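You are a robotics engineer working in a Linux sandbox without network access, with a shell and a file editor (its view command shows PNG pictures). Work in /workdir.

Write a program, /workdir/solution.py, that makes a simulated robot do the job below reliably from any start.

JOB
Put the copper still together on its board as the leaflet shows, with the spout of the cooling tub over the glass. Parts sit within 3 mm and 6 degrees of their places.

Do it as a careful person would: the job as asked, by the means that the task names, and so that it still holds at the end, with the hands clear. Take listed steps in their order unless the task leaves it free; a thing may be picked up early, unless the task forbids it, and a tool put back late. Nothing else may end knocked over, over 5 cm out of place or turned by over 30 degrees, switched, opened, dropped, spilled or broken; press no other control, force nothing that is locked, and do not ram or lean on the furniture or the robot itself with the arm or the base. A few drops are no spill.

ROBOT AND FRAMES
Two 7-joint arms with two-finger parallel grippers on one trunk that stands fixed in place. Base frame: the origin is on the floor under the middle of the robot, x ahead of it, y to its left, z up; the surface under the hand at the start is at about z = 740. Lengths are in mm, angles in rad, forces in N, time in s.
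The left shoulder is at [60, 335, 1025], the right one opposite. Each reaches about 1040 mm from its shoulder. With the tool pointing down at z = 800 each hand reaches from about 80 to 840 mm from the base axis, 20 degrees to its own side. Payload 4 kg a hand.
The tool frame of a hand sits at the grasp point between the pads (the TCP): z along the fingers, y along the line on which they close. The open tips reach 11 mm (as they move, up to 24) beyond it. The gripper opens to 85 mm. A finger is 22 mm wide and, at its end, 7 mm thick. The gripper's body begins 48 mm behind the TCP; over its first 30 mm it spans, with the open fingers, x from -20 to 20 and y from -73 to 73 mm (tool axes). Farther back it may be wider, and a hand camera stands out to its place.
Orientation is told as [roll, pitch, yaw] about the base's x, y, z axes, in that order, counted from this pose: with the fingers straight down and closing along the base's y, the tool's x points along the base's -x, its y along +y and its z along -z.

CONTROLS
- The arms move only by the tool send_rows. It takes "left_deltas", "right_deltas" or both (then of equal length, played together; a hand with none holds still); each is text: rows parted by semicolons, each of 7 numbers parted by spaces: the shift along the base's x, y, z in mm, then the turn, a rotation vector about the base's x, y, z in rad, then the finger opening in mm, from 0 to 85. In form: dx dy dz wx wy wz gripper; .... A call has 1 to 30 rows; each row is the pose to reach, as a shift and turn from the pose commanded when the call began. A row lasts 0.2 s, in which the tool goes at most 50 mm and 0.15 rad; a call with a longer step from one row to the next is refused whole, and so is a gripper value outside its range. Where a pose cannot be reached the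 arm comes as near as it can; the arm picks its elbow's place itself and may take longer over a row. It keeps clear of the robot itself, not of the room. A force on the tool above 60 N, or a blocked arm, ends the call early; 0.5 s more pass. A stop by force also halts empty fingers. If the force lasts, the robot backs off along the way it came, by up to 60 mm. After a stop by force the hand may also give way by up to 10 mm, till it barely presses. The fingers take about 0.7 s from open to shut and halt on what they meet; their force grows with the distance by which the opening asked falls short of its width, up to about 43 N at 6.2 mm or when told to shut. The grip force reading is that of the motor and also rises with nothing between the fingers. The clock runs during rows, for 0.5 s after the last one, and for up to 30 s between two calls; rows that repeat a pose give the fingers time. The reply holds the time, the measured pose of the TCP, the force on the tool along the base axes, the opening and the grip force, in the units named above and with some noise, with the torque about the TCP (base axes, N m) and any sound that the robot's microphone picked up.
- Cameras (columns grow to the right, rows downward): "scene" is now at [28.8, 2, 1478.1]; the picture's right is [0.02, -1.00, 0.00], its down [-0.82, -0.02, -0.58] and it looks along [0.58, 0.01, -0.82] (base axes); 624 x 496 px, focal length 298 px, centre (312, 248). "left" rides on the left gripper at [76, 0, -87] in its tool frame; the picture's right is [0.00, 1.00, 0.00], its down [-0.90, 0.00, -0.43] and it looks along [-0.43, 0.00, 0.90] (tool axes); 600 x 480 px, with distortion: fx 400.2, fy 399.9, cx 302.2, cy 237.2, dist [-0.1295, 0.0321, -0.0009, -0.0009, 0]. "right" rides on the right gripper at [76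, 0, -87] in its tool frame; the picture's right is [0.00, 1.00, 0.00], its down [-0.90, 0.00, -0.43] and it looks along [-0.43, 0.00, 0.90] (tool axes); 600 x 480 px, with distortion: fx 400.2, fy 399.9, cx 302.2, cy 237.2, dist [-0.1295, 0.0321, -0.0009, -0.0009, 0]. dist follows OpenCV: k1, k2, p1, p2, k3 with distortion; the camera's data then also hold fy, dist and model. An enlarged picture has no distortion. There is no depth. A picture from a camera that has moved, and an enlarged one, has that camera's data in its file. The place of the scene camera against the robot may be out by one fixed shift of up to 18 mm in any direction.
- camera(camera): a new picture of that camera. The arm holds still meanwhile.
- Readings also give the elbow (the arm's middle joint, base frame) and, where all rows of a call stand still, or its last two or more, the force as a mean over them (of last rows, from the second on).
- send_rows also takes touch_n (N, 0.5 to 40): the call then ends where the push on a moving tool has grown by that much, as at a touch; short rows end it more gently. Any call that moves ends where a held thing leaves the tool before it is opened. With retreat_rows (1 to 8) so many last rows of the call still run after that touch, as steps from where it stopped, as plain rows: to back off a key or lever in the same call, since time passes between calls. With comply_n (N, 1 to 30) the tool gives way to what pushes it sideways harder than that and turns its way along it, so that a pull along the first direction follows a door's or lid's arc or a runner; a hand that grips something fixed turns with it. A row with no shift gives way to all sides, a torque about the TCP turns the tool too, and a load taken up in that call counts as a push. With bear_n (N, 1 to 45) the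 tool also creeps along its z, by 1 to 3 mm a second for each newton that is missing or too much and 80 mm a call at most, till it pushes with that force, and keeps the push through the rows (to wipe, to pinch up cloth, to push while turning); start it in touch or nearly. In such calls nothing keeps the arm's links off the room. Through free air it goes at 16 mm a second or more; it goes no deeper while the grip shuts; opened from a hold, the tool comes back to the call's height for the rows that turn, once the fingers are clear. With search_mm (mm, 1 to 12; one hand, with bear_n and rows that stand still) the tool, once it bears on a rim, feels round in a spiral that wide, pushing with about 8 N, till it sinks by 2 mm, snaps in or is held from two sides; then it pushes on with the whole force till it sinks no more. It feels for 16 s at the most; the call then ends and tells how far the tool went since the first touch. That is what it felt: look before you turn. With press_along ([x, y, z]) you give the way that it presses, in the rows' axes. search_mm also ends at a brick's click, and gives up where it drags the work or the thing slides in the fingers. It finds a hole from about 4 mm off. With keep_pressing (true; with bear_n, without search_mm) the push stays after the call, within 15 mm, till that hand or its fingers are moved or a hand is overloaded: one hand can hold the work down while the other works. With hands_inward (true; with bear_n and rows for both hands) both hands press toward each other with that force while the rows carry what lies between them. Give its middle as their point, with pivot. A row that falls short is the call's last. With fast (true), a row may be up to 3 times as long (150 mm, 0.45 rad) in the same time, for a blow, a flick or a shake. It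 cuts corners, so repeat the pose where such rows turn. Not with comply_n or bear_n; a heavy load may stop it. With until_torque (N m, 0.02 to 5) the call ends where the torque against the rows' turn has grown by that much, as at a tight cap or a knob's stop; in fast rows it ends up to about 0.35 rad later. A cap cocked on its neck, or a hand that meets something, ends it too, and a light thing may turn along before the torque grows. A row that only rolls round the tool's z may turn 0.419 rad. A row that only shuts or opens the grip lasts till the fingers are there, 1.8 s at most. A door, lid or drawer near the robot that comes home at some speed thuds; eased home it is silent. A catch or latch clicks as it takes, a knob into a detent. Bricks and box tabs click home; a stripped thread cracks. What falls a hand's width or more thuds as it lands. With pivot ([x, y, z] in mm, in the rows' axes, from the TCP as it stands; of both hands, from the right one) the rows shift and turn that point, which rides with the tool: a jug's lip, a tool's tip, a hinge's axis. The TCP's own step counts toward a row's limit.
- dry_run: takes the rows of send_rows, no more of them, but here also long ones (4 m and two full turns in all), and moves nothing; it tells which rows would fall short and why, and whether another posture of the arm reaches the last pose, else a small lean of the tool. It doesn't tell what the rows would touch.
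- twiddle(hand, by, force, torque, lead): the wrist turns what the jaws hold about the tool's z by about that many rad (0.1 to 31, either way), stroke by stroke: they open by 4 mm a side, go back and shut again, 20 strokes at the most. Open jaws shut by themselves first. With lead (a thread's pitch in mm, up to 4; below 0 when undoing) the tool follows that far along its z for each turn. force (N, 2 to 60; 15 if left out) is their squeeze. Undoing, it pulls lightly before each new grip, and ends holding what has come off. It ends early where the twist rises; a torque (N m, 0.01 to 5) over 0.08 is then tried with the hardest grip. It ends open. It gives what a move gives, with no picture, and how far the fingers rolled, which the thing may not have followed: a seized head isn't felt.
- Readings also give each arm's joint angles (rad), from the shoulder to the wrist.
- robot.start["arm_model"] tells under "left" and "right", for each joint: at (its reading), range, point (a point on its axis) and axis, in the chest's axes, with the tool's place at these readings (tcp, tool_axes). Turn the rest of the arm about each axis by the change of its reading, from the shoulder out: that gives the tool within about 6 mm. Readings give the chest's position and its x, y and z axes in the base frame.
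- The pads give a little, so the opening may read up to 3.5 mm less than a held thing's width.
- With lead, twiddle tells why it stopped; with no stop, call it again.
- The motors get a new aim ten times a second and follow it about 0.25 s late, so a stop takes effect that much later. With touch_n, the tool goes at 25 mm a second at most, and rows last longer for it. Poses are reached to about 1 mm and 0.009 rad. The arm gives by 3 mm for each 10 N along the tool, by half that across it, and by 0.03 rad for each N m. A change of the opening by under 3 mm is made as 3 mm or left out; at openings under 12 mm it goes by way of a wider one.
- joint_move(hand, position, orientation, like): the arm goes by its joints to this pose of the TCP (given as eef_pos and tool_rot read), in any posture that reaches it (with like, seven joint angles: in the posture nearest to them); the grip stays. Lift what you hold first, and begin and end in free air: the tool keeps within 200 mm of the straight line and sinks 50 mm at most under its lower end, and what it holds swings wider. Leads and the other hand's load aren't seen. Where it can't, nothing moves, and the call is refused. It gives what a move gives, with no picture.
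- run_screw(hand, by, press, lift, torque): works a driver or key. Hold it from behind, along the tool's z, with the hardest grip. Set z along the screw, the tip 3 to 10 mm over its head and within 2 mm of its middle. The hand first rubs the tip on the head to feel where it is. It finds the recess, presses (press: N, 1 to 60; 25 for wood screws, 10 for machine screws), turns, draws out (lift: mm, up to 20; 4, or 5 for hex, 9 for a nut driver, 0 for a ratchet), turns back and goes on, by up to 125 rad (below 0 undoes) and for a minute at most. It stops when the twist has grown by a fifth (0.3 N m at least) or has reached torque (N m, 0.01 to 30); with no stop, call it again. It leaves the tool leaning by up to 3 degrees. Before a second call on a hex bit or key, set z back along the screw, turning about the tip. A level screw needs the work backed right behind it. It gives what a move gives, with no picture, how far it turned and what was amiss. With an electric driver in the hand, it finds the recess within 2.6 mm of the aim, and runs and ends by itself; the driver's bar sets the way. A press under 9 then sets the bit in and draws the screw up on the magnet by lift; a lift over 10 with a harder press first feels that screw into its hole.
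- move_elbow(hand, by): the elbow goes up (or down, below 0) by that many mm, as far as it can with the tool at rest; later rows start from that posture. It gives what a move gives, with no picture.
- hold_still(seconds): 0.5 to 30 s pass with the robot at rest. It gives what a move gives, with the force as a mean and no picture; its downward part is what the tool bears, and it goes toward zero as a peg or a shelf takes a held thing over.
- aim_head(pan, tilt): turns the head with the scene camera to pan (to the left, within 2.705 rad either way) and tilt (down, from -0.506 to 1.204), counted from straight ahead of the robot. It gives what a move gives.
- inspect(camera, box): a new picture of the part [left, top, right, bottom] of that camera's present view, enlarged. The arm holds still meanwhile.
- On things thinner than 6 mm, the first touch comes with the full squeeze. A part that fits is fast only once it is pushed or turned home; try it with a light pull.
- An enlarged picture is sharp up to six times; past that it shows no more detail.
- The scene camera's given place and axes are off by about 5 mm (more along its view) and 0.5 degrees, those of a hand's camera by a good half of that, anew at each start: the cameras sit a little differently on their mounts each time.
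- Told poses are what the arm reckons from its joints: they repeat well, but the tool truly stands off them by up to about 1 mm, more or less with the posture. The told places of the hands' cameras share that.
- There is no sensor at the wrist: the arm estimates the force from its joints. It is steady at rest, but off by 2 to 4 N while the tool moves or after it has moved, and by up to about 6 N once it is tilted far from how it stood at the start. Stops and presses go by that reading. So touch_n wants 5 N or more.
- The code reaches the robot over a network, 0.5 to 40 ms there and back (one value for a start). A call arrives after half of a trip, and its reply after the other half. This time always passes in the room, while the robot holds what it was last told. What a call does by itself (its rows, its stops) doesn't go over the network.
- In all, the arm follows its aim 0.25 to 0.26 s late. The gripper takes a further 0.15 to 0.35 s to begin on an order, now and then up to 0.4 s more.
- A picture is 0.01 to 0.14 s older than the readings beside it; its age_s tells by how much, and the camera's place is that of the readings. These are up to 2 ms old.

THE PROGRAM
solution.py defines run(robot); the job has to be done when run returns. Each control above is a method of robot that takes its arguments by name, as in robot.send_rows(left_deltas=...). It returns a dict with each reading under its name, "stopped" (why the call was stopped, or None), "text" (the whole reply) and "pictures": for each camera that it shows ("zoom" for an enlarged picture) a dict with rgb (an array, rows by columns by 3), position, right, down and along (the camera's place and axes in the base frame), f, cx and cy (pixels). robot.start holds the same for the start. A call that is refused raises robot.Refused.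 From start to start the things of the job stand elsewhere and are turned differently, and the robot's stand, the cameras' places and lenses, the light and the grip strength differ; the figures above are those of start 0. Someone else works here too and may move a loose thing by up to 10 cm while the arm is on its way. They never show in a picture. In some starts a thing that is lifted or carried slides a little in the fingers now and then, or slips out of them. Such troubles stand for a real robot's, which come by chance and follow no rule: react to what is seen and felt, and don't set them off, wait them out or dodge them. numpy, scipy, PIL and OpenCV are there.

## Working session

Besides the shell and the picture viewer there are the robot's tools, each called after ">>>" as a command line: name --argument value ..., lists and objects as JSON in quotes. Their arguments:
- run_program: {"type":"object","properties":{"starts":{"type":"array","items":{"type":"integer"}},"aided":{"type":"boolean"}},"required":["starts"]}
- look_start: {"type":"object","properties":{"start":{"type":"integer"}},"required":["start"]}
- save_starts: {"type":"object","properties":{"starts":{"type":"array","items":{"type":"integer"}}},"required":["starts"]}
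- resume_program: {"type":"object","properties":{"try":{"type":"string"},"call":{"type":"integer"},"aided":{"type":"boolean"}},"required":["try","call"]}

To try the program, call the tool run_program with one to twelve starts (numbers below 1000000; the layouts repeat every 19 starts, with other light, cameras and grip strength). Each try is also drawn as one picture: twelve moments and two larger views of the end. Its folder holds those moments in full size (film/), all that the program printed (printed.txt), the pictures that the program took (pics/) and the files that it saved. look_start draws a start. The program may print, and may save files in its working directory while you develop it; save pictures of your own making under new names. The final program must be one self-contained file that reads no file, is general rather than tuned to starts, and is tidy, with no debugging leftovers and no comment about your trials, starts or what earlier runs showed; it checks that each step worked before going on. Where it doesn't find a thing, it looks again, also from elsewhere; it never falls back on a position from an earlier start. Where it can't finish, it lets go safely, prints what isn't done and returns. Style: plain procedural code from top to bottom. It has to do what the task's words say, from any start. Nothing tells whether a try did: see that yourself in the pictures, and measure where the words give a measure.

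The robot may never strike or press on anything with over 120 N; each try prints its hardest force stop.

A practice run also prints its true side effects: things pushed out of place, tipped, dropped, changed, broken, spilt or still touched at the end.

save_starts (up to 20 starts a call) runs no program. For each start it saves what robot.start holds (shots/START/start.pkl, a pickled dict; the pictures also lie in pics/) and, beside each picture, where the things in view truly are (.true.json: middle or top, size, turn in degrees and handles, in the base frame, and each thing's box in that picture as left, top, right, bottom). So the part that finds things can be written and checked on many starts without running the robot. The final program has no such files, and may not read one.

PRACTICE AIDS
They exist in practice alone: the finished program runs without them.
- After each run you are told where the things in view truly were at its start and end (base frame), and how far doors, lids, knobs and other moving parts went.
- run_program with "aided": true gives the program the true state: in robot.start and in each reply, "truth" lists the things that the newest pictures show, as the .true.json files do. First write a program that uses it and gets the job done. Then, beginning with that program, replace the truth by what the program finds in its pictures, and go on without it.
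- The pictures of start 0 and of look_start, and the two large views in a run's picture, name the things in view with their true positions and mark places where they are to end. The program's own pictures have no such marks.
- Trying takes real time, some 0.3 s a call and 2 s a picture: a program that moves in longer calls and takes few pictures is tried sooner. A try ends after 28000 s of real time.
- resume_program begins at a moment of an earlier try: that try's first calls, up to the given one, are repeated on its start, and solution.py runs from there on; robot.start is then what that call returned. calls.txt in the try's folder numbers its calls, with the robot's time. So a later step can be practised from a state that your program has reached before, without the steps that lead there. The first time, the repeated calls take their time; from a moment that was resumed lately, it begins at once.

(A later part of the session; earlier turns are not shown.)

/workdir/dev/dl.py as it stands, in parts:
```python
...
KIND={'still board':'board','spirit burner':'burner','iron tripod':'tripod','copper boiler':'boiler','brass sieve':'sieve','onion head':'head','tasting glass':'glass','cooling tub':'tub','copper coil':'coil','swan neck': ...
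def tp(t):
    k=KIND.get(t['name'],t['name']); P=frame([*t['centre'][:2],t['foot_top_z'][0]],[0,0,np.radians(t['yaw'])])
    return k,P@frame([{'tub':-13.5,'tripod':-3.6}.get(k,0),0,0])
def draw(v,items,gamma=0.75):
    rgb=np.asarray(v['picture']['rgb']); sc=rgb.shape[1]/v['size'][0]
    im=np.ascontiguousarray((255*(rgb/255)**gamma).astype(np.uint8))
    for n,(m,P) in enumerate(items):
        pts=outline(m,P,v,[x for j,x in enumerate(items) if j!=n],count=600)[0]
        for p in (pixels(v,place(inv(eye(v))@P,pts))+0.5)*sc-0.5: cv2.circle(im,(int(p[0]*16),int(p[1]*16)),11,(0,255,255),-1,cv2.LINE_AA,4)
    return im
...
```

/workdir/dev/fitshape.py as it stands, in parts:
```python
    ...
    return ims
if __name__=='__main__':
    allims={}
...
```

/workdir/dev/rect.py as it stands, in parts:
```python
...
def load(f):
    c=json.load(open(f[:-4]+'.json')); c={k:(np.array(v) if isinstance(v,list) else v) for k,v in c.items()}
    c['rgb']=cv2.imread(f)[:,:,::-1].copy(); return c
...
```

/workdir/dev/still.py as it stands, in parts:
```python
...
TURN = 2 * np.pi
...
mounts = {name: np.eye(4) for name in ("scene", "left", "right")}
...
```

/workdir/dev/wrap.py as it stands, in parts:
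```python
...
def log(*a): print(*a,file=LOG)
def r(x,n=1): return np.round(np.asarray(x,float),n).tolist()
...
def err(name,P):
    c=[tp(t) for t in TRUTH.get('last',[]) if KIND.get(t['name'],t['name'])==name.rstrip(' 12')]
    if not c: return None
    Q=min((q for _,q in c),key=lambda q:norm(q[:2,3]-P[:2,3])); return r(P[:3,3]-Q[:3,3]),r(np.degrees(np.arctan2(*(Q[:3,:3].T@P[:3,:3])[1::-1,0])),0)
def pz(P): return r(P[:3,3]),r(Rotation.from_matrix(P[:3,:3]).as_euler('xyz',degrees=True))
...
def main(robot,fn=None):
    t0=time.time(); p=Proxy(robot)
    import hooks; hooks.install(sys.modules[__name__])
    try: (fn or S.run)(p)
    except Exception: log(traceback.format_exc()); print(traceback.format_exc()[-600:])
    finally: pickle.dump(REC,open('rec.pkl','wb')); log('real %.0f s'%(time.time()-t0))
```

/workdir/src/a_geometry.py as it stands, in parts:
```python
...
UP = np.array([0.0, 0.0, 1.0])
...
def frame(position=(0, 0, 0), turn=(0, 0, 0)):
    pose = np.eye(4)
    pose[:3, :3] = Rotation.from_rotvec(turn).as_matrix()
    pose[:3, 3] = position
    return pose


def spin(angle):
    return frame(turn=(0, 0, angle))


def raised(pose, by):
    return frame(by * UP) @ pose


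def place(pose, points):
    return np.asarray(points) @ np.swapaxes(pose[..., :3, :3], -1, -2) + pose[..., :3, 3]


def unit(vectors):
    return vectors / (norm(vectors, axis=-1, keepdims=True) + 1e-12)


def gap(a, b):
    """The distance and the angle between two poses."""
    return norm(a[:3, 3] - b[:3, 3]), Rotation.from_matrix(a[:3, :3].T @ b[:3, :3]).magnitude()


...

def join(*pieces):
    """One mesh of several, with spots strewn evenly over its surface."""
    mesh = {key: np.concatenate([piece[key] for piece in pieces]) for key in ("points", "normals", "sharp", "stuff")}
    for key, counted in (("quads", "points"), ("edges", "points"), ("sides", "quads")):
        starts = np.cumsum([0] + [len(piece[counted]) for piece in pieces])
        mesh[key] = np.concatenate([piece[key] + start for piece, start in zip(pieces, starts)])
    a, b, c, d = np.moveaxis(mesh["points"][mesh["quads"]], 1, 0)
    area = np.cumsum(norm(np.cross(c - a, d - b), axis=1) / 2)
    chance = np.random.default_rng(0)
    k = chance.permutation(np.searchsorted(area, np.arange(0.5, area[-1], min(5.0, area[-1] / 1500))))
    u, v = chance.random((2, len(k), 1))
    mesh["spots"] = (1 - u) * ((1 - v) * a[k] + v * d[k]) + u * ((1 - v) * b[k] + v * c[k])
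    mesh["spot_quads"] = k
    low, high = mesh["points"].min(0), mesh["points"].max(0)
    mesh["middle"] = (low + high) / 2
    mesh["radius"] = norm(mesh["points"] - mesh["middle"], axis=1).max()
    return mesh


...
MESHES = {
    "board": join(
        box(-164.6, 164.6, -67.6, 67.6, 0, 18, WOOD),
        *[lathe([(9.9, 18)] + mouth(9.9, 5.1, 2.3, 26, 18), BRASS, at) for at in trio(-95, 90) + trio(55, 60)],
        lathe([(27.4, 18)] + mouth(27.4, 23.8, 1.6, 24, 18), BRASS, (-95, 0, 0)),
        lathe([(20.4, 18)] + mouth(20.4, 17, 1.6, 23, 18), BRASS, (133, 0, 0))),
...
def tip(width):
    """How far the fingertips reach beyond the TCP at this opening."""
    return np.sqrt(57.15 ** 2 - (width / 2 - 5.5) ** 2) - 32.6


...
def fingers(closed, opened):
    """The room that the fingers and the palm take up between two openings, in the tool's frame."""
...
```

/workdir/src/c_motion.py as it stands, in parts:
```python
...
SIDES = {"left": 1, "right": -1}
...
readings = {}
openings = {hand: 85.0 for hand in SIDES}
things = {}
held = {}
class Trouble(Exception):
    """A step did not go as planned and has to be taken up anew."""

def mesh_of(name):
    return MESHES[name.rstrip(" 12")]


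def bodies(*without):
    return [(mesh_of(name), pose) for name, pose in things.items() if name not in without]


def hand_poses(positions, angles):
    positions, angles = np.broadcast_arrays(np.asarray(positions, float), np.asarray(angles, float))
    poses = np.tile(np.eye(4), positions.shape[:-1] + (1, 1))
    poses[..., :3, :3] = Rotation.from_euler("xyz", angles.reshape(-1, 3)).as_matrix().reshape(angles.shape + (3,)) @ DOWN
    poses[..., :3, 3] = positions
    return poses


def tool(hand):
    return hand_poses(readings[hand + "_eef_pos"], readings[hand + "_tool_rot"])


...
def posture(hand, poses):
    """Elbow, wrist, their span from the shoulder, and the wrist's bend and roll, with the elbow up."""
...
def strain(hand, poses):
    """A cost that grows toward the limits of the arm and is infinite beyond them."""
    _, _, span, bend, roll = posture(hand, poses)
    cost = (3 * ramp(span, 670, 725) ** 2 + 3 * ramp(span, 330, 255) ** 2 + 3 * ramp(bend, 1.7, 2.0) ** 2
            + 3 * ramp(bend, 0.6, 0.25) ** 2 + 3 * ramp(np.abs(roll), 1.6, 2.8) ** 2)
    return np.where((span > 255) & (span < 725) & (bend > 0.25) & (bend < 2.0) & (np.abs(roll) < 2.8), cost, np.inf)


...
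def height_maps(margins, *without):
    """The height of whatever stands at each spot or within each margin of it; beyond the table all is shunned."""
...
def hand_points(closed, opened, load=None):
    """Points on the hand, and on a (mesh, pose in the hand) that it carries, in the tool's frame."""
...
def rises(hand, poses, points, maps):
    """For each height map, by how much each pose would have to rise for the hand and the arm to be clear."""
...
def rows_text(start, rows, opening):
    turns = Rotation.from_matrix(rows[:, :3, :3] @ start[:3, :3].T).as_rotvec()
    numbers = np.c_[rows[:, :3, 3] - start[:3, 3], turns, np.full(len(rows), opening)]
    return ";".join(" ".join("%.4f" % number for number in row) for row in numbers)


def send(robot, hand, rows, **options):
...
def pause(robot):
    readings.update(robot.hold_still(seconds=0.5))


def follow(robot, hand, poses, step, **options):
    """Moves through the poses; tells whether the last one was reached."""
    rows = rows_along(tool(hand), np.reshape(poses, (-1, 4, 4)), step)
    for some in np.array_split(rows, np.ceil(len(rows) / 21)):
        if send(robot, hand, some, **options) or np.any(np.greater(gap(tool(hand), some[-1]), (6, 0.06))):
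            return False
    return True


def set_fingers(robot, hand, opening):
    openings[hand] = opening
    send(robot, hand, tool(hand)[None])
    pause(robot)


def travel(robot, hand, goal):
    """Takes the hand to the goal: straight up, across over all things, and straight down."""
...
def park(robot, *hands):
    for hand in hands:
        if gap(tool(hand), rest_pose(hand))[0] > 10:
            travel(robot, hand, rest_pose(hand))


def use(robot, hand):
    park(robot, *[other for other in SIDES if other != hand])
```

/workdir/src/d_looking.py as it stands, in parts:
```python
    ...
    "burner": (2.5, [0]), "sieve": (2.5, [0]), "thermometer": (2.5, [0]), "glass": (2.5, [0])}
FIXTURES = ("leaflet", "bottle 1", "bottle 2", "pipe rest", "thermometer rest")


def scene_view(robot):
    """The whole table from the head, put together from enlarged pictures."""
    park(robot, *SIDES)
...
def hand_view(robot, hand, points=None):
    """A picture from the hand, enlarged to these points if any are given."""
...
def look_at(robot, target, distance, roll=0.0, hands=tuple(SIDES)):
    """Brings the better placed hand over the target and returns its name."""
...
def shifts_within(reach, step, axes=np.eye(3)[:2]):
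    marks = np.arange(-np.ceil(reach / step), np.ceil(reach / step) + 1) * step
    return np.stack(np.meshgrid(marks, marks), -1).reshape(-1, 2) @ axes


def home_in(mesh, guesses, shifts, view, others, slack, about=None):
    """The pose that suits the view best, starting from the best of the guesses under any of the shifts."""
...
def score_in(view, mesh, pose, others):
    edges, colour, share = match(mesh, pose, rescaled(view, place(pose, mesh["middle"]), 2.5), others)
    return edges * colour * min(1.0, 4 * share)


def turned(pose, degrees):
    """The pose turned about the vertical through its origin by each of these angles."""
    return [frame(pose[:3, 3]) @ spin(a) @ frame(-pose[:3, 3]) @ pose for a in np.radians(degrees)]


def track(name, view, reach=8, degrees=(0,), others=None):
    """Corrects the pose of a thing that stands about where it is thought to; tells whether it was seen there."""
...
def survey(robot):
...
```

```bash
cd /workdir; cat dev/wrap.py dev/hooks.py dev/dl.py dev/mk.sh solution.py
```

```text
import sys,time,pickle,functools,traceback
import numpy as np
from dl import *
LOG=open('log.txt','w',buffering=1); TRUTH={}; REC=[]; NP=[0]
def log(*a): print(*a,file=LOG)
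def r(x,n=1): return np.round(np.asarray(x,float),n).tolist()
class Proxy:
    def __init__(s,robot):
        s.r=robot; s.start=robot.start; s.Refused=robot.Refused; s.n=0; s.see(robot.start); REC.append(('start',{},s.slim(robot.start)))
    def slim(s,o):
        o=dict(o); o['pictures']={k:dict(p,rgb=cv2.imencode('.png',np.asarray(p['rgb']))[1]) for k,p in (o.get('pictures') or {}).items()}; return o
    def see(s,o):
        for t in o.get('truth') or []:
            if t['name']=='iron tripod': continue
            TRUTH[KIND.get(t['name'],t['name'])]=t
        if o.get('truth'): TRUTH['last']=o['truth']
    def __getattr__(s,k):
        def f(**kw):
            o=getattr(s.r,k)(**kw); s.n+=1; s.see(o); REC.append((k,kw,s.slim(o))); NP[0]=s.n
            if k=='send_rows':
                h='left' if 'left_deltas' in kw else 'right'; rows=kw[h+'_deltas'].split(';')
                log('  #%d %s %d rows %s %s-> %s %s w%.1f F%s %s'%(s.n,h[0],len(rows),r(rows[-1].split()[:3]),{a:b for a,b in kw.items() if 'deltas' not in a} or '',o[h+'_eef_pos'],r(o[h+'_tool_rot'],2),o[h+'_gripper_width'],r(o[h+'_wrist_force'],0),o['stopped'] or ''),*[l for l in o['text'].split('\n') if 'reach' in l or 'sound' in l or 'heard' in l])
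            elif k=='dry_run' and 'every row' not in o['text']: log('  #%d dry'%s.n,o['text'][:300])
            return o
        return f
def err(name,P):
    c=[tp(t) for t in TRUTH.get('last',[]) if KIND.get(t['name'],t['name'])==name.rstrip(' 12')]
    if not c: return None
    Q=min((q for _,q in c),key=lambda q:norm(q[:2,3]-P[:2,3])); return r(P[:3,3]-Q[:3,3]),r(np.degrees(np.arctan2(*(Q[:3,:3].T@P[:3,:3])[1::-1,0])),0)
def pz(P): return r(P[:3,3]),r(Rotation.from_matrix(P[:3,:3]).as_euler('xyz',degrees=True))
def hook(name,after):
    f=getattr(S,name)
    @functools.wraps(f)
    def g(*a,**k):
        out=f(*a,**k); after(out,*a,**k); return out
    setattr(S,name,g)
def main(robot,fn=None):
    t0=time.time(); p=Proxy(robot)
    import hooks; hooks.install(sys.modules[__name__])
    try: (fn or S.run)(p)
    except Exception: log(traceback.format_exc()); print(traceback.format_exc()[-600:])
    finally: pickle.dump(REC,open('rec.pkl','wb')); log('real %.0f s'%(time.time()-t0))
def install(W):
    S=W.S; log=W.log; r=W.r; last={}
    W.hook('score_in',lambda o,*a,**k:last.update(s=o))
    W.hook('track',lambda o,n,v,*a,**k:log('#%d track'%W.NP[0],n,v['camera'],o,'%.2f'%last['s'],W.pz(S.things[n]),W.err(n,S.things[n])))
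    W.hook('search',lambda o,*a,**k:last.update(q=o[0]))
    W.hook('seek',lambda o,n,v,*a,**k:log('#%d seek'%W.NP[0],n,v['camera'],o,'%.2f'%last['q'],W.pz(S.things[n]) if o else ''))
    W.hook('calibrate',lambda o,*a:log('mounts',{k:W.pz(m) for k,m in S.mounts.items()},'board',W.pz(S.things['board'])))
    def pa(o,*a):
        log('  #%d pause'%W.NP[0],*[(S.readings[h+'_eef_pos'],S.readings[h+'_gripper_width'],S.readings[h+'_wrist_force']) for h in S.SIDES if abs(S.readings[h+'_eef_pos'][1])<690])
    W.hook('pause',pa)
import sys,pickle,glob,json; sys.path.insert(0,'/workdir/dev')
import still as S
from still import *
from rect import mont
np.set_printoptions(precision=2,suppress=True,linewidth=200)
KIND={'still board':'board','spirit burner':'burner','iron tripod':'tripod','copper boiler':'boiler','brass sieve':'sieve','onion head':'head','tasting glass':'glass','cooling tub':'tub','copper coil':'coil','swan neck':'neck','dial thermometer':'thermometer','cider bottle':'bottle'}
def tp(t):
    k=KIND.get(t['name'],t['name']); P=frame([*t['centre'][:2],t['foot_top_z'][0]],[0,0,np.radians(t['yaw'])])
    return k,P@frame([{'tub':-13.5,'tripod':-3.6}.get(k,0),0,0])
def draw(v,items,gamma=0.75):
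    rgb=np.asarray(v['picture']['rgb']); sc=rgb.shape[1]/v['size'][0]
    im=np.ascontiguousarray((255*(rgb/255)**gamma).astype(np.uint8))
    for n,(m,P) in enumerate(items):
        pts=outline(m,P,v,[x for j,x in enumerate(items) if j!=n],count=600)[0]
        for p in (pixels(v,place(inv(eye(v))@P,pts))+0.5)*sc-0.5: cv2.circle(im,(int(p[0]*16),int(p[1]*16)),11,(0,255,255),-1,cv2.LINE_AA,4)
    return im
SURV=sorted(glob.glob('/workdir/runs/011_*/views.pkl')+glob.glob('/workdir/runs/012_*/views.pkl'))
def stitch(pics,f=900.):
    c=pics[0]; H,W=c['rgb'].shape[:2]
    lo=np.array([-min(c['cx']/c['f'],1.2),-0.68]); hi=np.array([min(c['cx']/c['f'],1.2),0.5]); size=((hi-lo)*f).astype(int); cx,cy=-lo*f
    out=np.zeros((size[1],size[0],3),np.uint8)
    for p in pics:
        s=f/p['f']; M=np.array([[s,0,cx-0.5-s*(p['cx']-0.5)],[0,s,cy-0.5-s*(p['cy']-0.5)]])
        cv2.warpAffine(np.ascontiguousarray(p['rgb']),M,tuple(map(int,size)),out,cv2.INTER_CUBIC,cv2.BORDER_TRANSPARENT)
    return dict(c,rgb=out,f=f,cx=cx,cy=cy)
#!/bin/bash
cat /workdir/src/[a-z]_*.py > /workdir/dev/still.py
import sys; sys.path.insert(0,'/workdir/dev')
def run(robot):
    import wrap; wrap.main(robot)
```

```bash
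cd /workdir; python - <<'E'
s=open('src/c_motion.py').read()
s=s.replace('''    turns = Rotation.from_matrix(rows[:, :3, :3] @ start[:3, :3].T).as_rotvec()
''','''    turns = Rotation.from_matrix(rows[:, :3, :3] @ start[:3, :3].T).as_rotvec()
    for before, turn in zip(turns, turns[1:]):
        if norm(turn - before) > np.pi:
            turn -= TURN * unit(turn)
''')
open('src/c_motion.py','w').write(s)
E
dev/mk.sh
```

```text
(no output)
```

>>> run_program --starts '[38]' --aided true

```text
start 38: the program ran to its end; ended at 77 s after 54 calls; force stops 0; side effects: none; picture: runs/014_start38/film.png
truly, at the start (base frame, mm): still board middle [496.0, 104.0, 753.0], turned -93.0 degrees; spirit burner middle [401.0, 508.0, 758.0], turned 161.0 degrees; iron tripod middle [492.0, 380.0, 767.0], turned -53.0 degrees; iron tripod middle [380.0, -398.0, 767.0], turned 60.0 degrees; copper boiler middle [660.0, 401.0, 783.0], turned -79.0 degrees; brass sieve middle [666.0, 172.0, 759.0], turned -4.0 degrees; onion head middle [686.0, 51.0, 777.0], turned 86.0 degrees; tasting glass middle [473.0, -140.0, 762.0], turned 116.0 degrees; cooling tub middle [733.0, -125.0, 781.0], turned 87.0 degrees; copper coil middle [542.0, -287.0, 792.0], turned -63.0 degrees; swan neck middle [377.0, -2.0, 799.0], turned -89.0 degrees; dial thermometer middle [354.0, 219.0, 754.0], turned 68.0 degrees; pipe rest middle [377.0, -2.0, 768.0], turned -89.0 degrees; thermometer rest middle [380.0, -160.0, 749.0], turned -90.0 degrees; leaflet middle [889.0, 279.0, 873.0], turned -87.0 degrees
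truly, at the end (base frame, mm): still board middle [496.0, 104.0, 753.0], turned -93.0 degrees; spirit burner middle [401.0, 508.0, 758.0], turned 161.0 degrees; iron tripod middle [492.0, 380.0, 767.0], turned -53.0 degrees; iron tripod middle [380.0, -398.0, 767.0], turned 60.0 degrees; copper boiler middle [660.0, 401.0, 783.0], turned -79.0 degrees; brass sieve middle [666.0, 172.0, 759.0], turned -4.0 degrees; onion head middle [686.0, 51.0, 777.0], turned 86.0 degrees; tasting glass middle [473.0, -140.0, 762.0], turned 116.0 degrees; cooling tub middle [733.0, -125.0, 781.0], turned 87.0 degrees; copper coil middle [542.0, -287.0, 792.0], turned -63.0 degrees; swan neck middle [377.0, -2.0, 799.0], turned -89.0 degrees; dial thermometer middle [354.0, 219.0, 754.0], turned 68.0 degrees; pipe rest middle [377.0, -2.0, 768.0], turned -89.0 degrees; thermometer rest middle [380.0, -160.0, 749.0], turned -90.0 degrees
```

```bash
cd /workdir; cut -c1-200 runs/014_start38/log.txt
```

```text
  #1 l 3 rows [0.0, 0.0, 104.9] -> [518.3, 160.9, 1095.3] [0.0, -0.0, -0.0] w85.1 F[-1.0, -1.0, 1.0] 
  #2 r 2 rows [0.0, 0.0, 38.1] -> [464.6, -348.5, 1095.0] [0.0, -0.0, -0.0] w85.1 F[-0.0, 0.0, -0.0] 
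  #5 l 13 rows [-113.6, 278.8, 0.0] -> [405.3, 439.6, 1094.8] [0.0, 0.0, 1.7] w85.1 F[-2.0, -0.0, -1.0] 
  #6 l 13 rows [-175.3, 260.4, 0.2] -> [229.9, 700.3, 1094.8] [-0.0, -0.0, -2.88] w85.1 F[-0.0, -2.0, -1.0] 
  #8 r 13 rows [-103.4, -184.7, 0.0] -> [361.0, -533.8, 1094.7] [0.0, -0.0, -1.7] w85.1 F[-1.0, 2.0, 0.0] 
  #9 r 13 rows [-131.0, -166.2, 0.3] -> [230.0, -699.5, 1095.0] [-0.01, 0.0, 2.88] w85.1 F[-1.0, -0.0, 0.0] 
#18 seek board scene True 0.60 ([509.8, 114.3, 740.0], [-0.0, 0.0, -93.2])
#18 seek leaflet scene True 0.50 ([912.9, 288.4, 740.0], [-0.0, 0.0, -86.2])
#18 seek bottle 1 scene True 0.44 ([958.1, -419.5, 740.0], [0.0, -0.0, 0.6])
#18 seek bottle 2 scene True 0.42 ([927.1, -532.1, 740.0], [0.0, -0.0, 0.8])
#18 seek pipe rest scene True 0.51 ([389.3, 7.4, 740.0], [0.0, -0.0, -89.1])
#18 seek thermometer rest scene True 0.72 ([392.5, -153.0, 740.0], [-0.0, -0.0, -0.0])
#18 seek tub scene True 0.78 ([750.9, -131.4, 740.0], [0.0, -0.0, 0.3])
#18 seek boiler scene True 0.64 ([676.7, 414.9, 740.0], [-0.0, -0.0, -0.5])
#18 seek coil scene True 0.63 ([555.9, -281.4, 740.0], [0.0, 0.0, 0.1])
#18 seek head scene True 0.76 ([702.1, 61.1, 740.0], [-0.0, 0.0, 0.1])
#18 seek neck scene True 0.59 ([394.3, 8.5, 740.0], [-0.0, -0.0, -89.2])
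#18 seek tripod 1 scene True 0.72 ([391.5, -396.4, 740.0], [-0.0, 0.0, 60.6])
#18 seek tripod 2 scene True 0.71 ([503.1, 396.7, 740.0], [-0.0, -0.0, 66.9])
#18 seek burner scene True 0.72 ([412.6, 521.4, 740.0], [0.0, -0.0, -0.1])
#18 seek sieve scene True 0.75 ([682.1, 182.8, 740.0], [-0.0, -0.0, -0.1])
#18 seek thermometer scene True 0.61 ([365.4, 229.5, 740.0], [0.0, -0.0, -0.1])
#18 seek glass scene True 0.59 ([486.5, -133.1, 740.0], [-0.0, -0.0, -0.4])
  #20 l 20 rows [243.4, -574.7, -177.4] -> [473.3, 125.0, 917.4] [0.0, 0.0, 0.79] w85.1 F[-1.0, -1.0, 1.0] 
  #21 pause ([473.3, 125.7, 917.6], 85.1, [-1.4, -0.3, 0.5])
#22 track board left True 0.46 ([494.8, 105.2, 740.0], [-0.0, 0.0, -93.1]) ([-1.2, 1.2, -0.0], -0.0)
  #24 l 8 rows [-7.8, -10.4, -0.2] -> [465.7, 114.7, 917.8] [0.0, -0.0, 1.84] w85.1 F[0.0, 1.0, -1.0] 
  #25 pause ([465.8, 114.8, 917.7], 85.1, [0.6, 0.9, -1.1])
#26 track board left True 0.47 ([495.5, 101.8, 740.0], [0.0, -0.0, -92.7]) ([-0.5, -2.2, -0.0], 0.0)
  #28 l 12 rows [4.9, 5.4, -0.3] -> [471.3, 119.7, 917.6] [0.0, -0.0, -2.88] w85.1 F[-2.0, -2.0, -0.0] 
  #29 pause ([471.2, 119.9, 917.4], 85.1, [-2.2, -2.4, -0.2])
#30 track board left True 0.38 ([495.7, 104.2, 740.0], [0.0, -0.0, -93.3]) ([-0.3, 0.2, -0.0], -0.0)
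  #32 l 8 rows [-5.0, 7.1, -0.0] -> [465.5, 128.0, 917.5] [0.0, 0.0, -1.83] w85.1 F[-2.0, -2.0, -1.0] 
  #33 pause ([465.4, 127.8, 917.5], 85.1, [-1.5, -2.0, -0.6])
#34 track board left True 0.44 ([497.0, 106.5, 740.0], [0.0, 0.0, -93.1]) ([1.0, 2.5, -0.0], -0.0)
  #36 l 2 rows [0.0, 0.0, 47.5] -> [465.8, 127.5, 965.0] [0.01, 0.0, -1.83] w85.1 F[-0.0, -1.0, -1.0] 
  #37 l 18 rows [-235.8, 572.5, 130.0] -> [230.2, 699.4, 1095.5] [-0.0, 0.0, -2.88] w85.1 F[-1.0, 0.0, -1.0] 
  #39 r 12 rows [189.2, 356.6, -165.8] -> [419.4, -343.4, 929.5] [0.0, -0.0, -2.09] w85.1 F[-1.0, -0.0, -2.0] 
  #40 r 12 rows [47.1, 427.4, -12.3] -> [466.8, 83.8, 917.1] [-0.0, 0.0, -0.52] w85.1 F[-0.0, 0.0, -2.0] 
  #41 pause ([466.3, 83.3, 917.3], 85.1, [0.1, -0.2, -1.4])
#42 track board right True 0.44 ([496.9, 101.2, 740.0], [0.0, 0.0, -92.8]) ([0.9, -2.8, -0.0], 0.0)
  #44 r 8 rows [5.4, -2.3, -0.1] -> [471.7, 82.1, 917.6] [-0.0, 0.0, -1.57] w85.1 F[-0.0, -1.0, -0.0] 
  #45 pause ([471.7, 82.0, 917.5], 85.1, [-0.1, -0.7, -0.2])
#46 track board right True 0.43 ([496.5, 104.2, 740.0], [0.0, 0.0, -93.2]) ([0.5, 0.2, -0.0], -0.0)
  #48 r 12 rows [4.7, -4.7, -0.3] -> [476.7, 77.4, 916.9] [0.0, -0.0, -3.14] w85.1 F[-1.0, 2.0, -2.0] 
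  #49 pause ([476.6, 77.3, 916.8], 85.1, [-0.9, 1.5, -1.7])
#50 track board right True 0.34 ([493.7, 101.2, 740.0], [0.0, 0.0, -93.2]) ([-2.3, -2.8, -0.0], -0.0)
  #52 r 8 rows [-6.6, -7.6, 0.4] -> [469.6, 69.9, 917.2] [0.0, 0.0, 2.09] w85.1 F[-1.0, -0.0, -1.0] 
  #53 pause ([469.6, 69.9, 916.9], 85.1, [-1.2, 0.0, -0.8])
#54 track board right True 0.38 ([495.8, 101.2, 740.0], [0.0, 0.0, -92.8]) ([-0.2, -2.8, -0.0], 0.0)
#54 track pipe rest scene True 0.71 ([376.2, -2.1, 740.0], [0.0, -0.0, -89.2]) ([-0.8, -0.1, -0.0], -0.0)
#54 track thermometer rest scene True 0.73 ([379.2, -160.9, 740.0], [-0.0, -0.0, -0.1]) ([-0.8, -0.9, -0.0], 90.0)
#54 track tub scene True 0.81 ([735.2, -140.2, 740.0], [0.0, -0.0, 0.2]) ([2.9, -1.7, -0.0], -87.0)
#54 track boiler scene True 0.62 ([661.0, 401.2, 740.0], [-0.0, -0.0, -0.5]) ([1.0, 0.2, -0.0], 79.0)
#54 track coil scene True 0.63 ([541.3, -288.8, 740.0], [0.0, -0.0, 0.6]) ([-0.7, -1.8, 0.0], 64.0)
#54 track head scene True 0.75 ([686.7, 50.8, 740.0], [-0.0, 0.0, 0.1]) ([0.7, -0.2, 0.0], -86.0)
#54 track neck scene True 0.61 ([380.4, -1.9, 740.0], [-0.0, -0.0, -89.5]) ([3.4, 0.1, -8.0], -0.0)
#54 track tripod 1 scene True 0.75 ([377.7, -402.1, 740.0], [-0.0, 0.0, 60.5]) ([-0.5, -1.0, 0.0], 0.0)
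#54 track tripod 2 scene True 0.75 ([488.9, 383.2, 740.0], [-0.0, -0.0, 66.9]) ([-0.9, 0.3, 0.0], 120.0)
#54 track burner scene True 0.69 ([399.6, 506.6, 740.0], [-0.0, -0.0, -0.1]) ([-1.4, -1.4, 0.0], -161.0)
#54 track sieve scene True 0.74 ([667.2, 171.5, 740.0], [-0.0, -0.0, -0.1]) ([1.2, -0.5, -0.0], 4.0)
#54 track thermometer scene True 0.64 ([352.3, 217.9, 740.0], [0.0, -0.0, -0.1]) ([-1.7, -1.1, -0.0], -68.0)
#54 track glass scene True 0.60 ([472.3, -141.3, 740.0], [-0.0, -0.0, -0.4]) ([-0.7, -1.3, -0.0], -116.0)
mounts {'scene': ([7.2, 15.0, -0.3], [0.2, 0.1, 0.0]), 'left': ([-1.0, 2.0, -4.4], [0.1, 0.1, 0.2]), 'right': ([-0.4, 2.0, -6.5], [0.2, 0.0, 0.0])} board ([495.4, 103.4, 740.0], [0.0, -0.0, -93.1])
real 86 s
```

View /workdir/runs/014_start38/film.png

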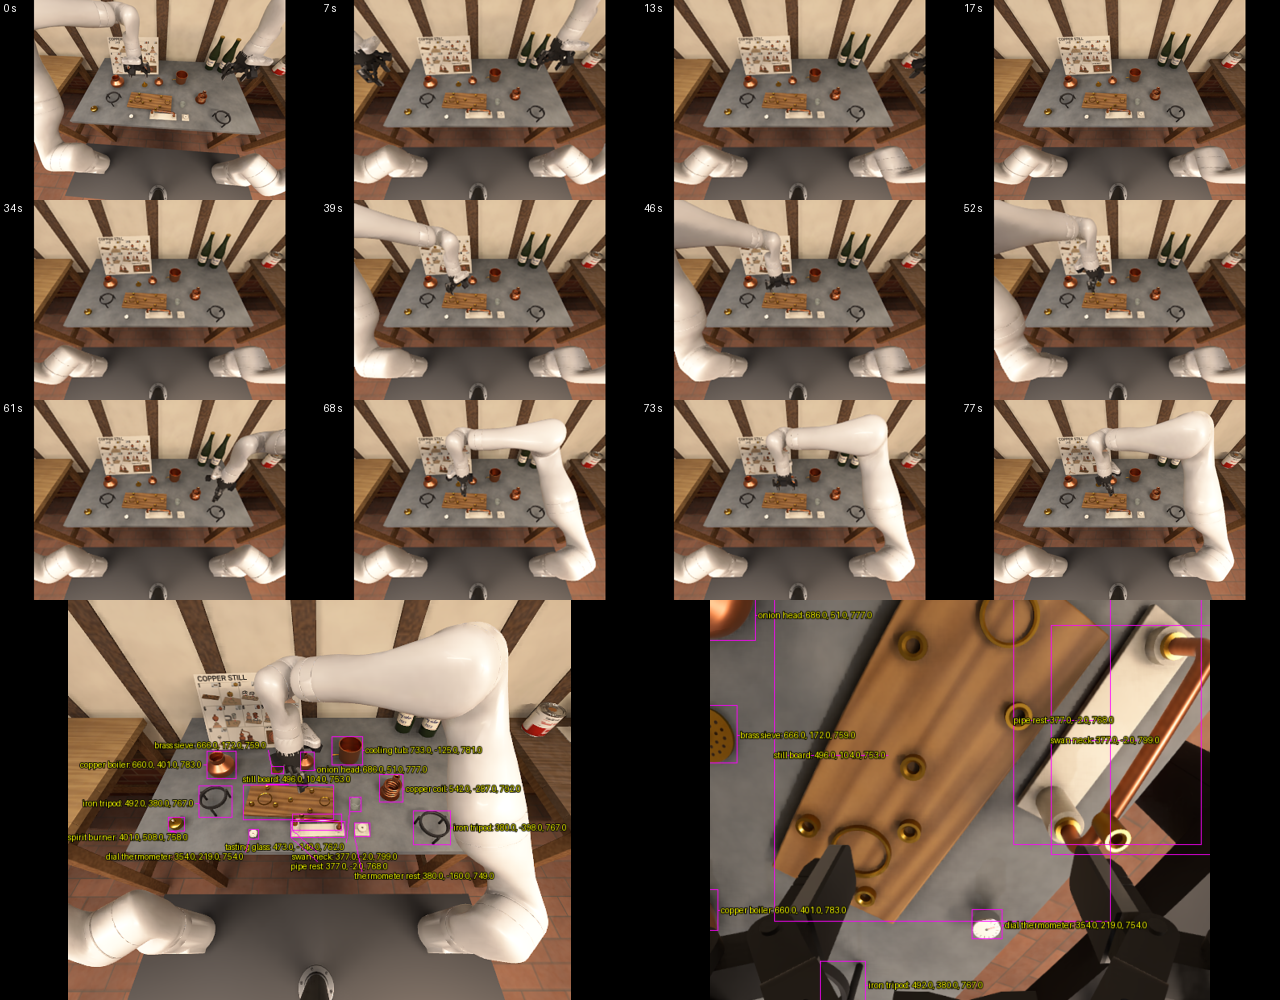

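```bash
cd /workdir; ls shots | tr '\n' ' '; python - <<'E'
import json,glob,numpy as np
for d in sorted(glob.glob('shots/*'),key=lambda s:int(s.split('/')[1])):
    f=sorted(glob.glob(d+'/**/*scene*.true.json',recursive=True))
    if not f: continue
    T=json.load(open(f[0])); T=T if isinstance(T,list) else T.get('things',T)
    g={t['name']:t for t in T}
    def c(n): return (g[n]['centre'][:2],g[n]['foot_top_z']) if n in g else None
    print(d[6:],c('dial thermometer'),c('thermometer rest'),c('swan neck'),c('pipe rest'))
E
cat runs/014_start38/calls.txt | head -5; ls runs/014_start38
```

```text
0 1 10 11 12 13 14 15 16 17 18 2 3 4 5 6 7 8 9 0 ([354.0, 219.0], [740.0, 768.0]) ([380.0, -160.0], [740.0, 759.0]) ([377.0, -1.0], [748.0, 849.0]) ([377.0, -1.0], [740.0, 795.0])
1 ([367.0, -40.0], [740.0, 768.0]) ([430.0, -110.0], [740.0, 759.0]) ([433.0, 57.0], [748.0, 849.0]) ([433.0, 57.0], [740.0, 795.0])
2 ([393.0, -558.0], [740.0, 768.0]) ([280.0, -210.0], [740.0, 759.0]) ([256.0, -74.0], [748.0, 849.0]) ([256.0, -74.0], [740.0, 795.0])
3 ([449.0, -320.0], [740.0, 768.0]) ([330.0, -160.0], [740.0, 759.0]) ([339.0, -1.0], [748.0, 849.0]) ([339.0, -1.0], [740.0, 795.0])
4 ([620.0, -112.0], [740.0, 768.0]) ([330.0, -160.0], [740.0, 759.0]) ([325.0, -7.0], [748.0, 849.0]) ([325.0, -7.0], [740.0, 795.0])
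5 ([590.0, 47.0], [740.0, 768.0]) ([330.0, -60.0], [740.0, 759.0]) ([314.0, 79.0], [748.0, 849.0]) ([314.0, 79.0], [740.0, 795.0])
6 ([299.0, -289.0], [740.0, 768.0]) None ([270.0, -27.0], [748.0, 849.0]) ([270.0, -27.0], [740.0, 795.0])
7 ([316.0, -363.0], [740.0, 768.0]) ([330.0, -260.0], [740.0, 759.0]) ([309.0, -20.0], [748.0, 849.0]) ([309.0, -20.0], [740.0, 795.0])
8 ([430.0, -503.0], [740.0, 768.0]) ([330.0, -160.0], [740.0, 759.0]) ([339.0, 38.0], [748.0, 849.0]) ([339.0, 38.0], [740.0, 795.0])
9 ([536.0, -266.0], [740.0, 768.0]) ([280.0, -210.0], [740.0, 759.0]) ([273.0, -49.0], [748.0, 849.0]) ([273.0, -49.0], [740.0, 795.0])
10 ([291.0, -239.0], [740.0, 768.0]) ([330.0, -60.0], [740.0, 759.0]) ([307.0, 127.0], [748.0, 849.0]) ([307.0, 127.0], [740.0, 795.0])
11 ([504.0, -290.0], [740.0, 768.0]) ([280.0, -210.0], [740.0, 759.0]) ([287.0, -55.0], [748.0, 849.0]) ([287.0, -55.0], [740.0, 795.0])
12 ([658.0, -50.0], [740.0, 768.0]) ([380.0, -110.0], [740.0, 759.0]) ([348.0, 36.0], [748.0, 849.0]) ([348.0, 36.0], [740.0, 795.0])
13 ([242.0, -111.0], [740.0, 768.0]) ([280.0, -110.0], [740.0, 759.0]) ([277.0, 67.0], [748.0, 849.0]) ([277.0, 67.0], [740.0, 795.0])
14 ([242.0, -193.0], [740.0, 768.0]) ([280.0, -260.0], [740.0, 759.0]) ([269.0, -53.0], [748.0, 849.0]) ([269.0, -53.0], [740.0, 795.0])
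15 ([543.0, 187.0], [740.0, 768.0]) ([330.0, -60.0], [740.0, 759.0]) ([291.0, 83.0], [748.0, 849.0]) ([291.0, 83.0], [740.0, 795.0])
16 ([269.0, -341.0], [740.0, 768.0]) ([280.0, -260.0], [740.0, 759.0]) ([259.0, -38.0], [748.0, 849.0]) ([259.0, -38.0], [740.0, 795.0])
17 ([340.0, -63.0], [740.0, 768.0]) ([280.0, -10.0], [740.0, 759.0]) ([283.0, 150.0], [748.0, 849.0]) ([283.0, 150.0], [740.0, 795.0])
18 ([546.0, -283.0], [740.0, 768.0]) ([380.0, -210.0], [740.0, 759.0]) ([382.0, 54.0], [748.0, 849.0]) ([382.0, 54.0], [740.0, 795.0])
1 1.7 s send_rows
2 2.6 s send_rows
3 3.6 s aim_head
4 3.8 s dry_run
5 6.9 s send_rows
calls.txt
film
film.png
log.txt
pics
printed.txt
rec.pkl
solution.py
```

```bash
cd /workdir; python - <<'E'
s=open('src/d_looking.py').read()
s=s.replace('''FIXTURES = ("leaflet", "bottle 1", "bottle 2", "pipe rest", "thermometer rest")
''','''FIXTURES = ("leaflet", "bottle 1", "bottle 2", "pipe rest", "thermometer rest")
ROUND = ("burner", "boiler", "sieve", "head", "glass")
# Parts that may stand in a rest, and how high above the table they are then.
RESTS = {"neck": ("pipe rest", 8.0), "thermometer": ("thermometer rest", 5.2)}
''')
s=s.replace('''        return False
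    things[name] = pose
    return True


def calibrate''','''        return False
    things[name] = pose
    rest, height = RESTS.get(name, (None, 0))
    if rest in things and gap(things[rest], pose)[0] < 15:
        pose[:3, 3] = things[rest][:3, 3] + height * UP
    return True


def calibrate''')
open('src/d_looking.py','w').write(s)
E
cat > src/e_steps.py <<'E'


# ---------------------------------------------------------------- taking and placing

ANY = np.arange(0, 360, 15)
# The leaflet's order. For each part its place on the board, its turns there in degrees, and how deep it goes in.
SEATS = {
    "burner": ((-95, 0, 18), ANY, 6), "tripod 1": ((-95, 0, 18), (90, 210, 330), 8),
    "tripod 2": ((55, 0, 18), (60, 180, 300), 8), "boiler": ((-95, 0, 64.5), ANY, 7),
    "sieve": ((-95, 0, 134), ANY, 16.5), "head": ((-95, 0, 140.5), ANY, 10), "glass": ((133, 0, 18), ANY, 5),
    "tub": ((55, 0, 64.5), (0,), 7), "coil": ((55, 0, 76.7), (0,), 69.4), "neck": ((-20, 0, 168.4), (0,), 12.3),
    "thermometer": ((-69, 0, 255.8), (0,), 13)}
# What a part sits on, and the place of its seat or socket there.
BEARERS = {
    "boiler": {"tripod 1": (0, 0, 46.5)}, "sieve": {"boiler": (0, 0, 69.5)}, "head": {"boiler": (0, 0, 76)},
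    "tub": {"tripod 2": (0, 0, 46.5)}, "coil": {"tub": (0, 0, 12.2)},
    "neck": {"head": (0, 0, 61.5), "coil": (0, 0, 91.7)}, "thermometer": {"neck": (-49, 0, 87.4)}}
# Width between the pads, height of the lowest fingertip, the pads' distance from the axis and their slope,
# and the directions in degrees along which they may close.
GRIPS = {
    "burner": (45.5, 9, 0, 0, ANY[:12]), "tripod": (8.1, 33, 45.2, 0, ANY[(ANY % 120 > 40) & (ANY % 120 < 80)]),
    "boiler": (58, 70, 0, 0, ANY[:12]), "sieve": (13, 22, 0, 0, ANY[:12]), "head": (24, 59.5, 0, 0, ANY[:12]),
    "glass": (39, 18, 0, 0, ANY[:12]), "tub": (5.2, 56, 45.7, 0.05, ANY), "coil": (24, 86, 0, 0, ANY[:12]),
    "neck": (11.4, 60, 0, 0, (90,)), "thermometer": (30, 15, 0, 0, ANY[:12])}

built = []


def corners(mesh, pose):
    return place(pose, mesh["points"])


def seats(name):
    """The poses in which the part sits on the still as it stands."""
    at, degrees, _ = SEATS[name]
    pose = things["board"] @ frame(at)
    sockets = [place(things[bearer], socket) for bearer, socket in BEARERS.get(name, {}).items()]
    if sockets:
        pose[:2, 3] = np.mean(sockets, 0)[:2]
    if len(sockets) == 2:
        pose[:3, :3] = spin(np.arctan2(*(sockets[1] - sockets[0])[1::-1]))[:3, :3]
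    return np.array(turned(pose, degrees))


def grips(name):
    """The hand's poses in the part's frame that hold it well, and their costs."""
    width, low, radius, slope, degrees = GRIPS[kind(name)]
    leans = np.arange(-3, 4) * (0.1 if name == "neck" else 0.15)
    leaning = [hand_poses((0, 0, 0), (0, lean, 0)) @ frame((0, 0, (16 - 11 * np.sin(abs(lean))) / np.cos(lean) - tip(width)))
               for lean in leans]
    poses = [spin(a) @ frame((radius, 0, low + 16), (0, slope, 0)) @ spin(side * TURN / 4) @ pose
             for a in np.radians(degrees) for side in (1, -1) for pose in leaning]
    return np.array(poses), np.resize(10 * leans ** 2, len(poses))


def crowding(hand, poses, points, maps):
    near = rises(hand, poses, points, maps) > -1
    return np.where(near[0], np.inf, 4 * near[1] + 1.5 * near[2] + 0.5 * near[3])


def plan(name, goals, lift):
    """The cost, hand, grip and goal of the easiest way to take the part to one of the goals."""
    holds, costs = grips(name)
    width = GRIPS[kind(name)][0]
    maps = height_maps((2, 6, 12, 20), name)
    options = []
    for hand in SIDES:
        taking, placing = things[name] @ holds, goals[:, None] @ holds
        cost = costs + strain(hand, taking) + strain(hand, raised(taking, 60))
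        cost += crowding(hand, taking, hand_points(width, width + 18), maps)
        cost = cost + strain(hand, placing) + strain(hand, raised(placing, lift))
        cost += 0.15 * np.abs(posture(hand, placing)[4] - posture(hand, taking)[4])
        i, k = np.unravel_index(np.argsort(cost, None)[:1500], cost.shape)
        cost = cost[i, k] + crowding(hand, placing[i, k], hand_points(width, width + 10), maps)
        options.append((cost.min(), hand, holds[k[np.argmin(cost)]], goals[i[np.argmin(cost)]]))
    return min(options, key=lambda option: option[0])


def ease(robot, hand, goal, step=4.0, touch=10):
    """Goes gently to the goal, or until the hand touches something; tells how much higher it then is."""
    follow(robot, hand, goal, step, touch_n=touch)
    return tool(hand)[2, 3] - goal[2, 3]


def take(robot, hand, name, grip):
    mesh, (width, low) = mesh_of(name), GRIPS[kind(name)][:2]
    above = corners(mesh, things[name])[:, 2].max() - things[name][2, 3] - low + 25
    use(robot, hand)
    openings[hand] = width + 18
    travel(robot, hand, raised(things[name] @ grip, above))
    for height, reach in ((above, 12), (0, 4)):
        if not track(name, hand_view(robot, hand, corners(mesh, things[name])), reach):
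            del things[name]
            raise Trouble("the %s is not where it was" % name)
        follow(robot, hand, raised(things[name] @ grip, height), 10)
        if height and ease(robot, hand, things[name] @ grip, 5, 8) > 3:
            raise Trouble("the fingers met something on their way to the %s" % name)
    pause(robot)
    before = inv(tool(hand)) @ things[name]
    set_fingers(robot, hand, 0)
    if abs(readings[hand + "_gripper_width"] - width) > 3.5:
        set_fingers(robot, hand, width + 18)
        raise Trouble("the fingers missed the %s" % name)
    openings[hand] = width
    held[hand] = name, before
    del things[name]
    follow(robot, hand, raised(tool(hand), 20), 5)
    look_in_hand(robot, hand)


def look_in_hand(robot, hand):
    """Corrects how the held part sits in the fingers."""
    name, pose = held[hand]
    mesh = mesh_of(name)
    view = hand_view(robot, hand, corners(mesh, tool(hand) @ pose))
    guesses = [tool(hand) @ frame(turn=(0, a, 0)) @ pose for a in np.radians([0, -3, 3, -6, 6, -10, 10])]
    shifts = shifts_within(6, 1.2, tool(hand)[:3, [0, 2]].T)
    pose = home_in(mesh, guesses, shifts, view, [], (2, 1, 2, 0.02, 0.04, 0.02), tool(hand))
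    if score_in(view, mesh, pose, []) < 0.25:
        raise Trouble("the %s is not seen in the fingers" % name)
    held[hand] = name, inv(tool(hand)) @ pose


def track_still(view, others=()):
    """Corrects the pose of the board with all that is built on it."""
    board = things["board"]
    whole = join(MESHES["board"], *[moved(mesh_of(name), inv(board) @ things[name]) for name in built])
    others = [*others, *bodies("board", *built)]
    pose = home_in(whole, [board], shifts_within(5, 1.2), view, others, (2, 2, 0, 0, 0, 0.01))
    if score_in(view, whole, pose, others) < 0.15:
        raise Trouble("the board is not where it was")
    for name in ["board"] + built:
        things[name] = pose @ inv(board) @ things[name]


def put_in(robot, hand, name, goal):
    mesh, depth = mesh_of(name), SEATS[name][2]
    travel(robot, hand, raised(goal, depth + 20) @ inv(held[hand][1]))
    look_in_hand(robot, hand)
    track_still(hand_view(robot, hand), [(mesh, tool(hand) @ held[hand][1])])
    goal = min(seats(name), key=lambda seat: gap(seat, goal)[1])
    seated = goal @ inv(held[hand][1])
    follow(robot, hand, raised(seated, depth + 12), 8)
    follow(robot, hand, raised(seated, depth + 4), 8)
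    pause(robot)
    if ease(robot, hand, raised(seated, -1.5), 2 if depth < 20 else 4, 12) > 4:
        raise Trouble("the %s did not go in" % name)
    pause(robot)
    things[name] = goal
    del held[hand]
    set_fingers(robot, hand, GRIPS[kind(name)][0] + 10)
    follow(robot, hand, raised(tool(hand), 55), 10)
    view = hand_view(robot, hand, corners(mesh, goal))
    things[name] = home_in(mesh, [goal], shifts_within(3, 1.2), view, bodies(name),
                           (1, 1, 0.5, 0.01, 0.01, 0 if name in ROUND else 0.02))
    built.append(name)


def find_turn(robot, name):
    mesh = mesh_of(name)
    hand = look_at(robot, place(things[name], mesh["middle"]), 200)
    view = hand_view(robot, hand, corners(mesh, things[name]))
    track(name, view, 12)
    cheat(name)
    track(name, view, 3)


def run(robot):
    readings.update(robot.start)
    survey(robot)
    for name in SEATS:
        if name in ("tub", "coil", "thermometer"):
            find_turn(robot, name)
        cost, hand, grip, goal = plan(name, seats(name), SEATS[name][2] + 30)
        take(robot, hand, name, grip)
        put_in(robot, hand, name, goal)
    park(robot, *SIDES)
E
python - <<'E'
s=open('/workdir/src/c_motion.py').read()
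s=s.replace('''def mesh_of(name):
    return MESHES[name.rstrip(" 12")]
''','''def kind(name):
    return name.rstrip(" 12")


def mesh_of(name):
    return MESHES[kind(name)]
''')
open('/workdir/src/c_motion.py','w').write(s)
s=open('/workdir/src/a_geometry.py').read()
s=s.replace('''def join(*pieces):''','''def moved(mesh, pose):
    return dict(mesh, points=place(pose, mesh["points"]), normals=mesh["normals"] @ pose[:3, :3].T)


def join(*pieces):''')
open('/workdir/src/a_geometry.py','w').write(s)
E
cat > dev/hooks.py <<'E'
import numpy as np
def install(W):
    S=W.S; log=W.log; r=W.r; last={}
    W.hook('score_in',lambda o,*a,**k:last.update(s=o))
    def tr(o,n,v,*a,**k):
        log('#%d track'%W.NP[0],n,v['camera'],o,'%.2f'%last['s'],W.pz(S.things[n]),W.err(n,S.things[n])); W.shot(v,'track '+n,[(S.mesh_of(n),S.things[n])])
    W.hook('track',tr)
    W.hook('search',lambda o,*a,**k:last.update(q=o[0]))
    W.hook('seek',lambda o,n,v,*a,**k:log('#%d seek'%W.NP[0],n,v['camera'],o,'%.2f'%last['q'],W.pz(S.things[n]) if o else ''))
    W.hook('calibrate',lambda o,*a:log('mounts',{k:W.pz(m) for k,m in S.mounts.items()},'board',W.pz(S.things['board'])))
    def pa(o,*a):
        log('  #%d pause'%W.NP[0],*[(S.readings[h+'_eef_pos'],S.readings[h+'_gripper_width'],S.readings[h+'_wrist_force']) for h in S.SIDES if abs(S.readings[h+'_eef_pos'][1])<690])
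    W.hook('pause',pa)
    W.hook('hand_view',lambda o,*a,**k:last.update(v=o))
    def pl(o,n,*a,**k):
        cost,hand,grip,goal=o; T=S.things[n]@grip; G=goal@grip
        log('#%d PLAN'%W.NP[0],n,hand,'cost %.1f lean %.2f'%(cost,T[2,0]),'roll',r([S.posture(hand,T)[4],S.posture(hand,G)[4]]),'span',r([S.posture(hand,T)[2],S.posture(hand,G)[2]],0))
    W.hook('plan',pl)
    f0=S.look_in_hand
    def lih(robot,hand):
        n,before=S.held[hand]
        try: f0(robot,hand)
        finally:
            P=S.tool(hand)@S.held[hand][1]; d=S.held[hand][1]@np.linalg.inv(before)
            log('#%d inhand'%W.NP[0],n,'%.2f'%last['s'],'change',W.pz(d),'pose',W.pz(P),W.err(n,P)); W.shot(last['v'],'inhand '+n,[(S.mesh_of(n),P)])
    S.look_in_hand=lih
    f1=S.track_still
    def ts(v,*a,**k):
        b=S.things['board']
        try: return f1(v,*a,**k)
        finally:
            log('#%d still'%W.NP[0],'%.2f'%last['s'],'change',W.pz(np.linalg.inv(b)@S.things['board']),W.err('board',S.things['board']))
            W.shot(v,'still',[(S.mesh_of(n),S.things[n]) for n in ['board']+S.built]+[(S.mesh_of(n),S.tool(h)@p) for h,(n,p) in S.held.items()])
    S.track_still=ts
    def pi(o,robot,hand,n,goal):
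        P=S.things[n]; log('#%d PLACED'%W.NP[0],n,'%.2f'%S.score_in(last['v'],S.mesh_of(n),P,S.bodies(n)),'off',W.pz(np.linalg.inv(S.things['board']@S.frame(S.SEATS[n][0]))@P),W.err(n,P)); W.shot(last['v'],'placed '+n,[(S.mesh_of(n),P)])
    W.hook('put_in',pi)
    def cheat(n):
        Q=[W.tp(t)[1] for t in W.TRUTH['last'] if W.KIND.get(t['name'])==n][0]
        S.things[n]=S.things[n].copy(); S.things[n][:3,:3]=Q[:3,:3]
        if n=='thermometer': pass
    S.cheat=cheat
E
python - <<'E'
s=open('/workdir/dev/wrap.py').read()
s=s.replace("def hook(name,after):",'''import os
SHOTS=[os.environ.get('SHOTS')]
def shot(v,label,items):
    if not SHOTS[0]: return
    im=draw(v,items); cv2.putText(im,'#%d %s'%(NP[0],label),(4,16),0,0.55,(255,255,0),2)
    cv2.imwrite('%s/%04d_%s.png'%(SHOTS[0],NP[0],label.replace(' ','_')),im[...,::-1])
def hook(name,after):''')
s=s.replace("    finally: pickle.dump(REC,open('rec.pkl','wb'))","    finally: pickle.dump(REC if not SHOTS[0] else [],open('rec.pkl','wb'))")
open('/workdir/dev/wrap.py','w').write(s)
E
cat > dev/replay.py <<'E'
"""replay.py RUN [LAST]: replays the recorded replies; overlays go to /workdir/pics/rp"""
import sys,os,pickle,glob,shutil,cv2
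def load(run):
    run=glob.glob('/workdir/runs/%s*'%run)[0]
    rec=pickle.load(open(run+'/rec.pkl','rb'))
    return rec
def fat(o):
    o=dict(o); o['pictures']={k:dict(p,rgb=cv2.imdecode(p['rgb'],1)) for k,p in o['pictures'].items()}; return o
class End(BaseException): pass
class Fake:
    Refused=type('Refused',(Exception,),{})
    def __init__(s,rec,last=10**9): s.rec=rec; s.start=fat(rec[0][2]); s.n=0; s.last=last
    def __getattr__(s,k):
        def f(**kw):
            s.n+=1
            if s.n>=len(s.rec) or s.n>s.last or s.rec[s.n][0]!=k: raise End('at %d: %s'%(s.n,k))
            return fat(s.rec[s.n][2])
        return f
def replay(run,last=10**9,out='/workdir/pics/rp'):
    shutil.rmtree(out,ignore_errors=True); os.makedirs(out); os.chdir(out); os.environ['SHOTS']=out
    import wrap
    try: wrap.main(Fake(load(run),last))
    except End as e: print('end',e)
    return wrap
if __name__=='__main__': replay(sys.argv[1],int(sys.argv[2]) if len(sys.argv)>2 else 10**9)
E
dev/mk.sh; cd dev; python -c "import still"
```

```text
(no output)
```

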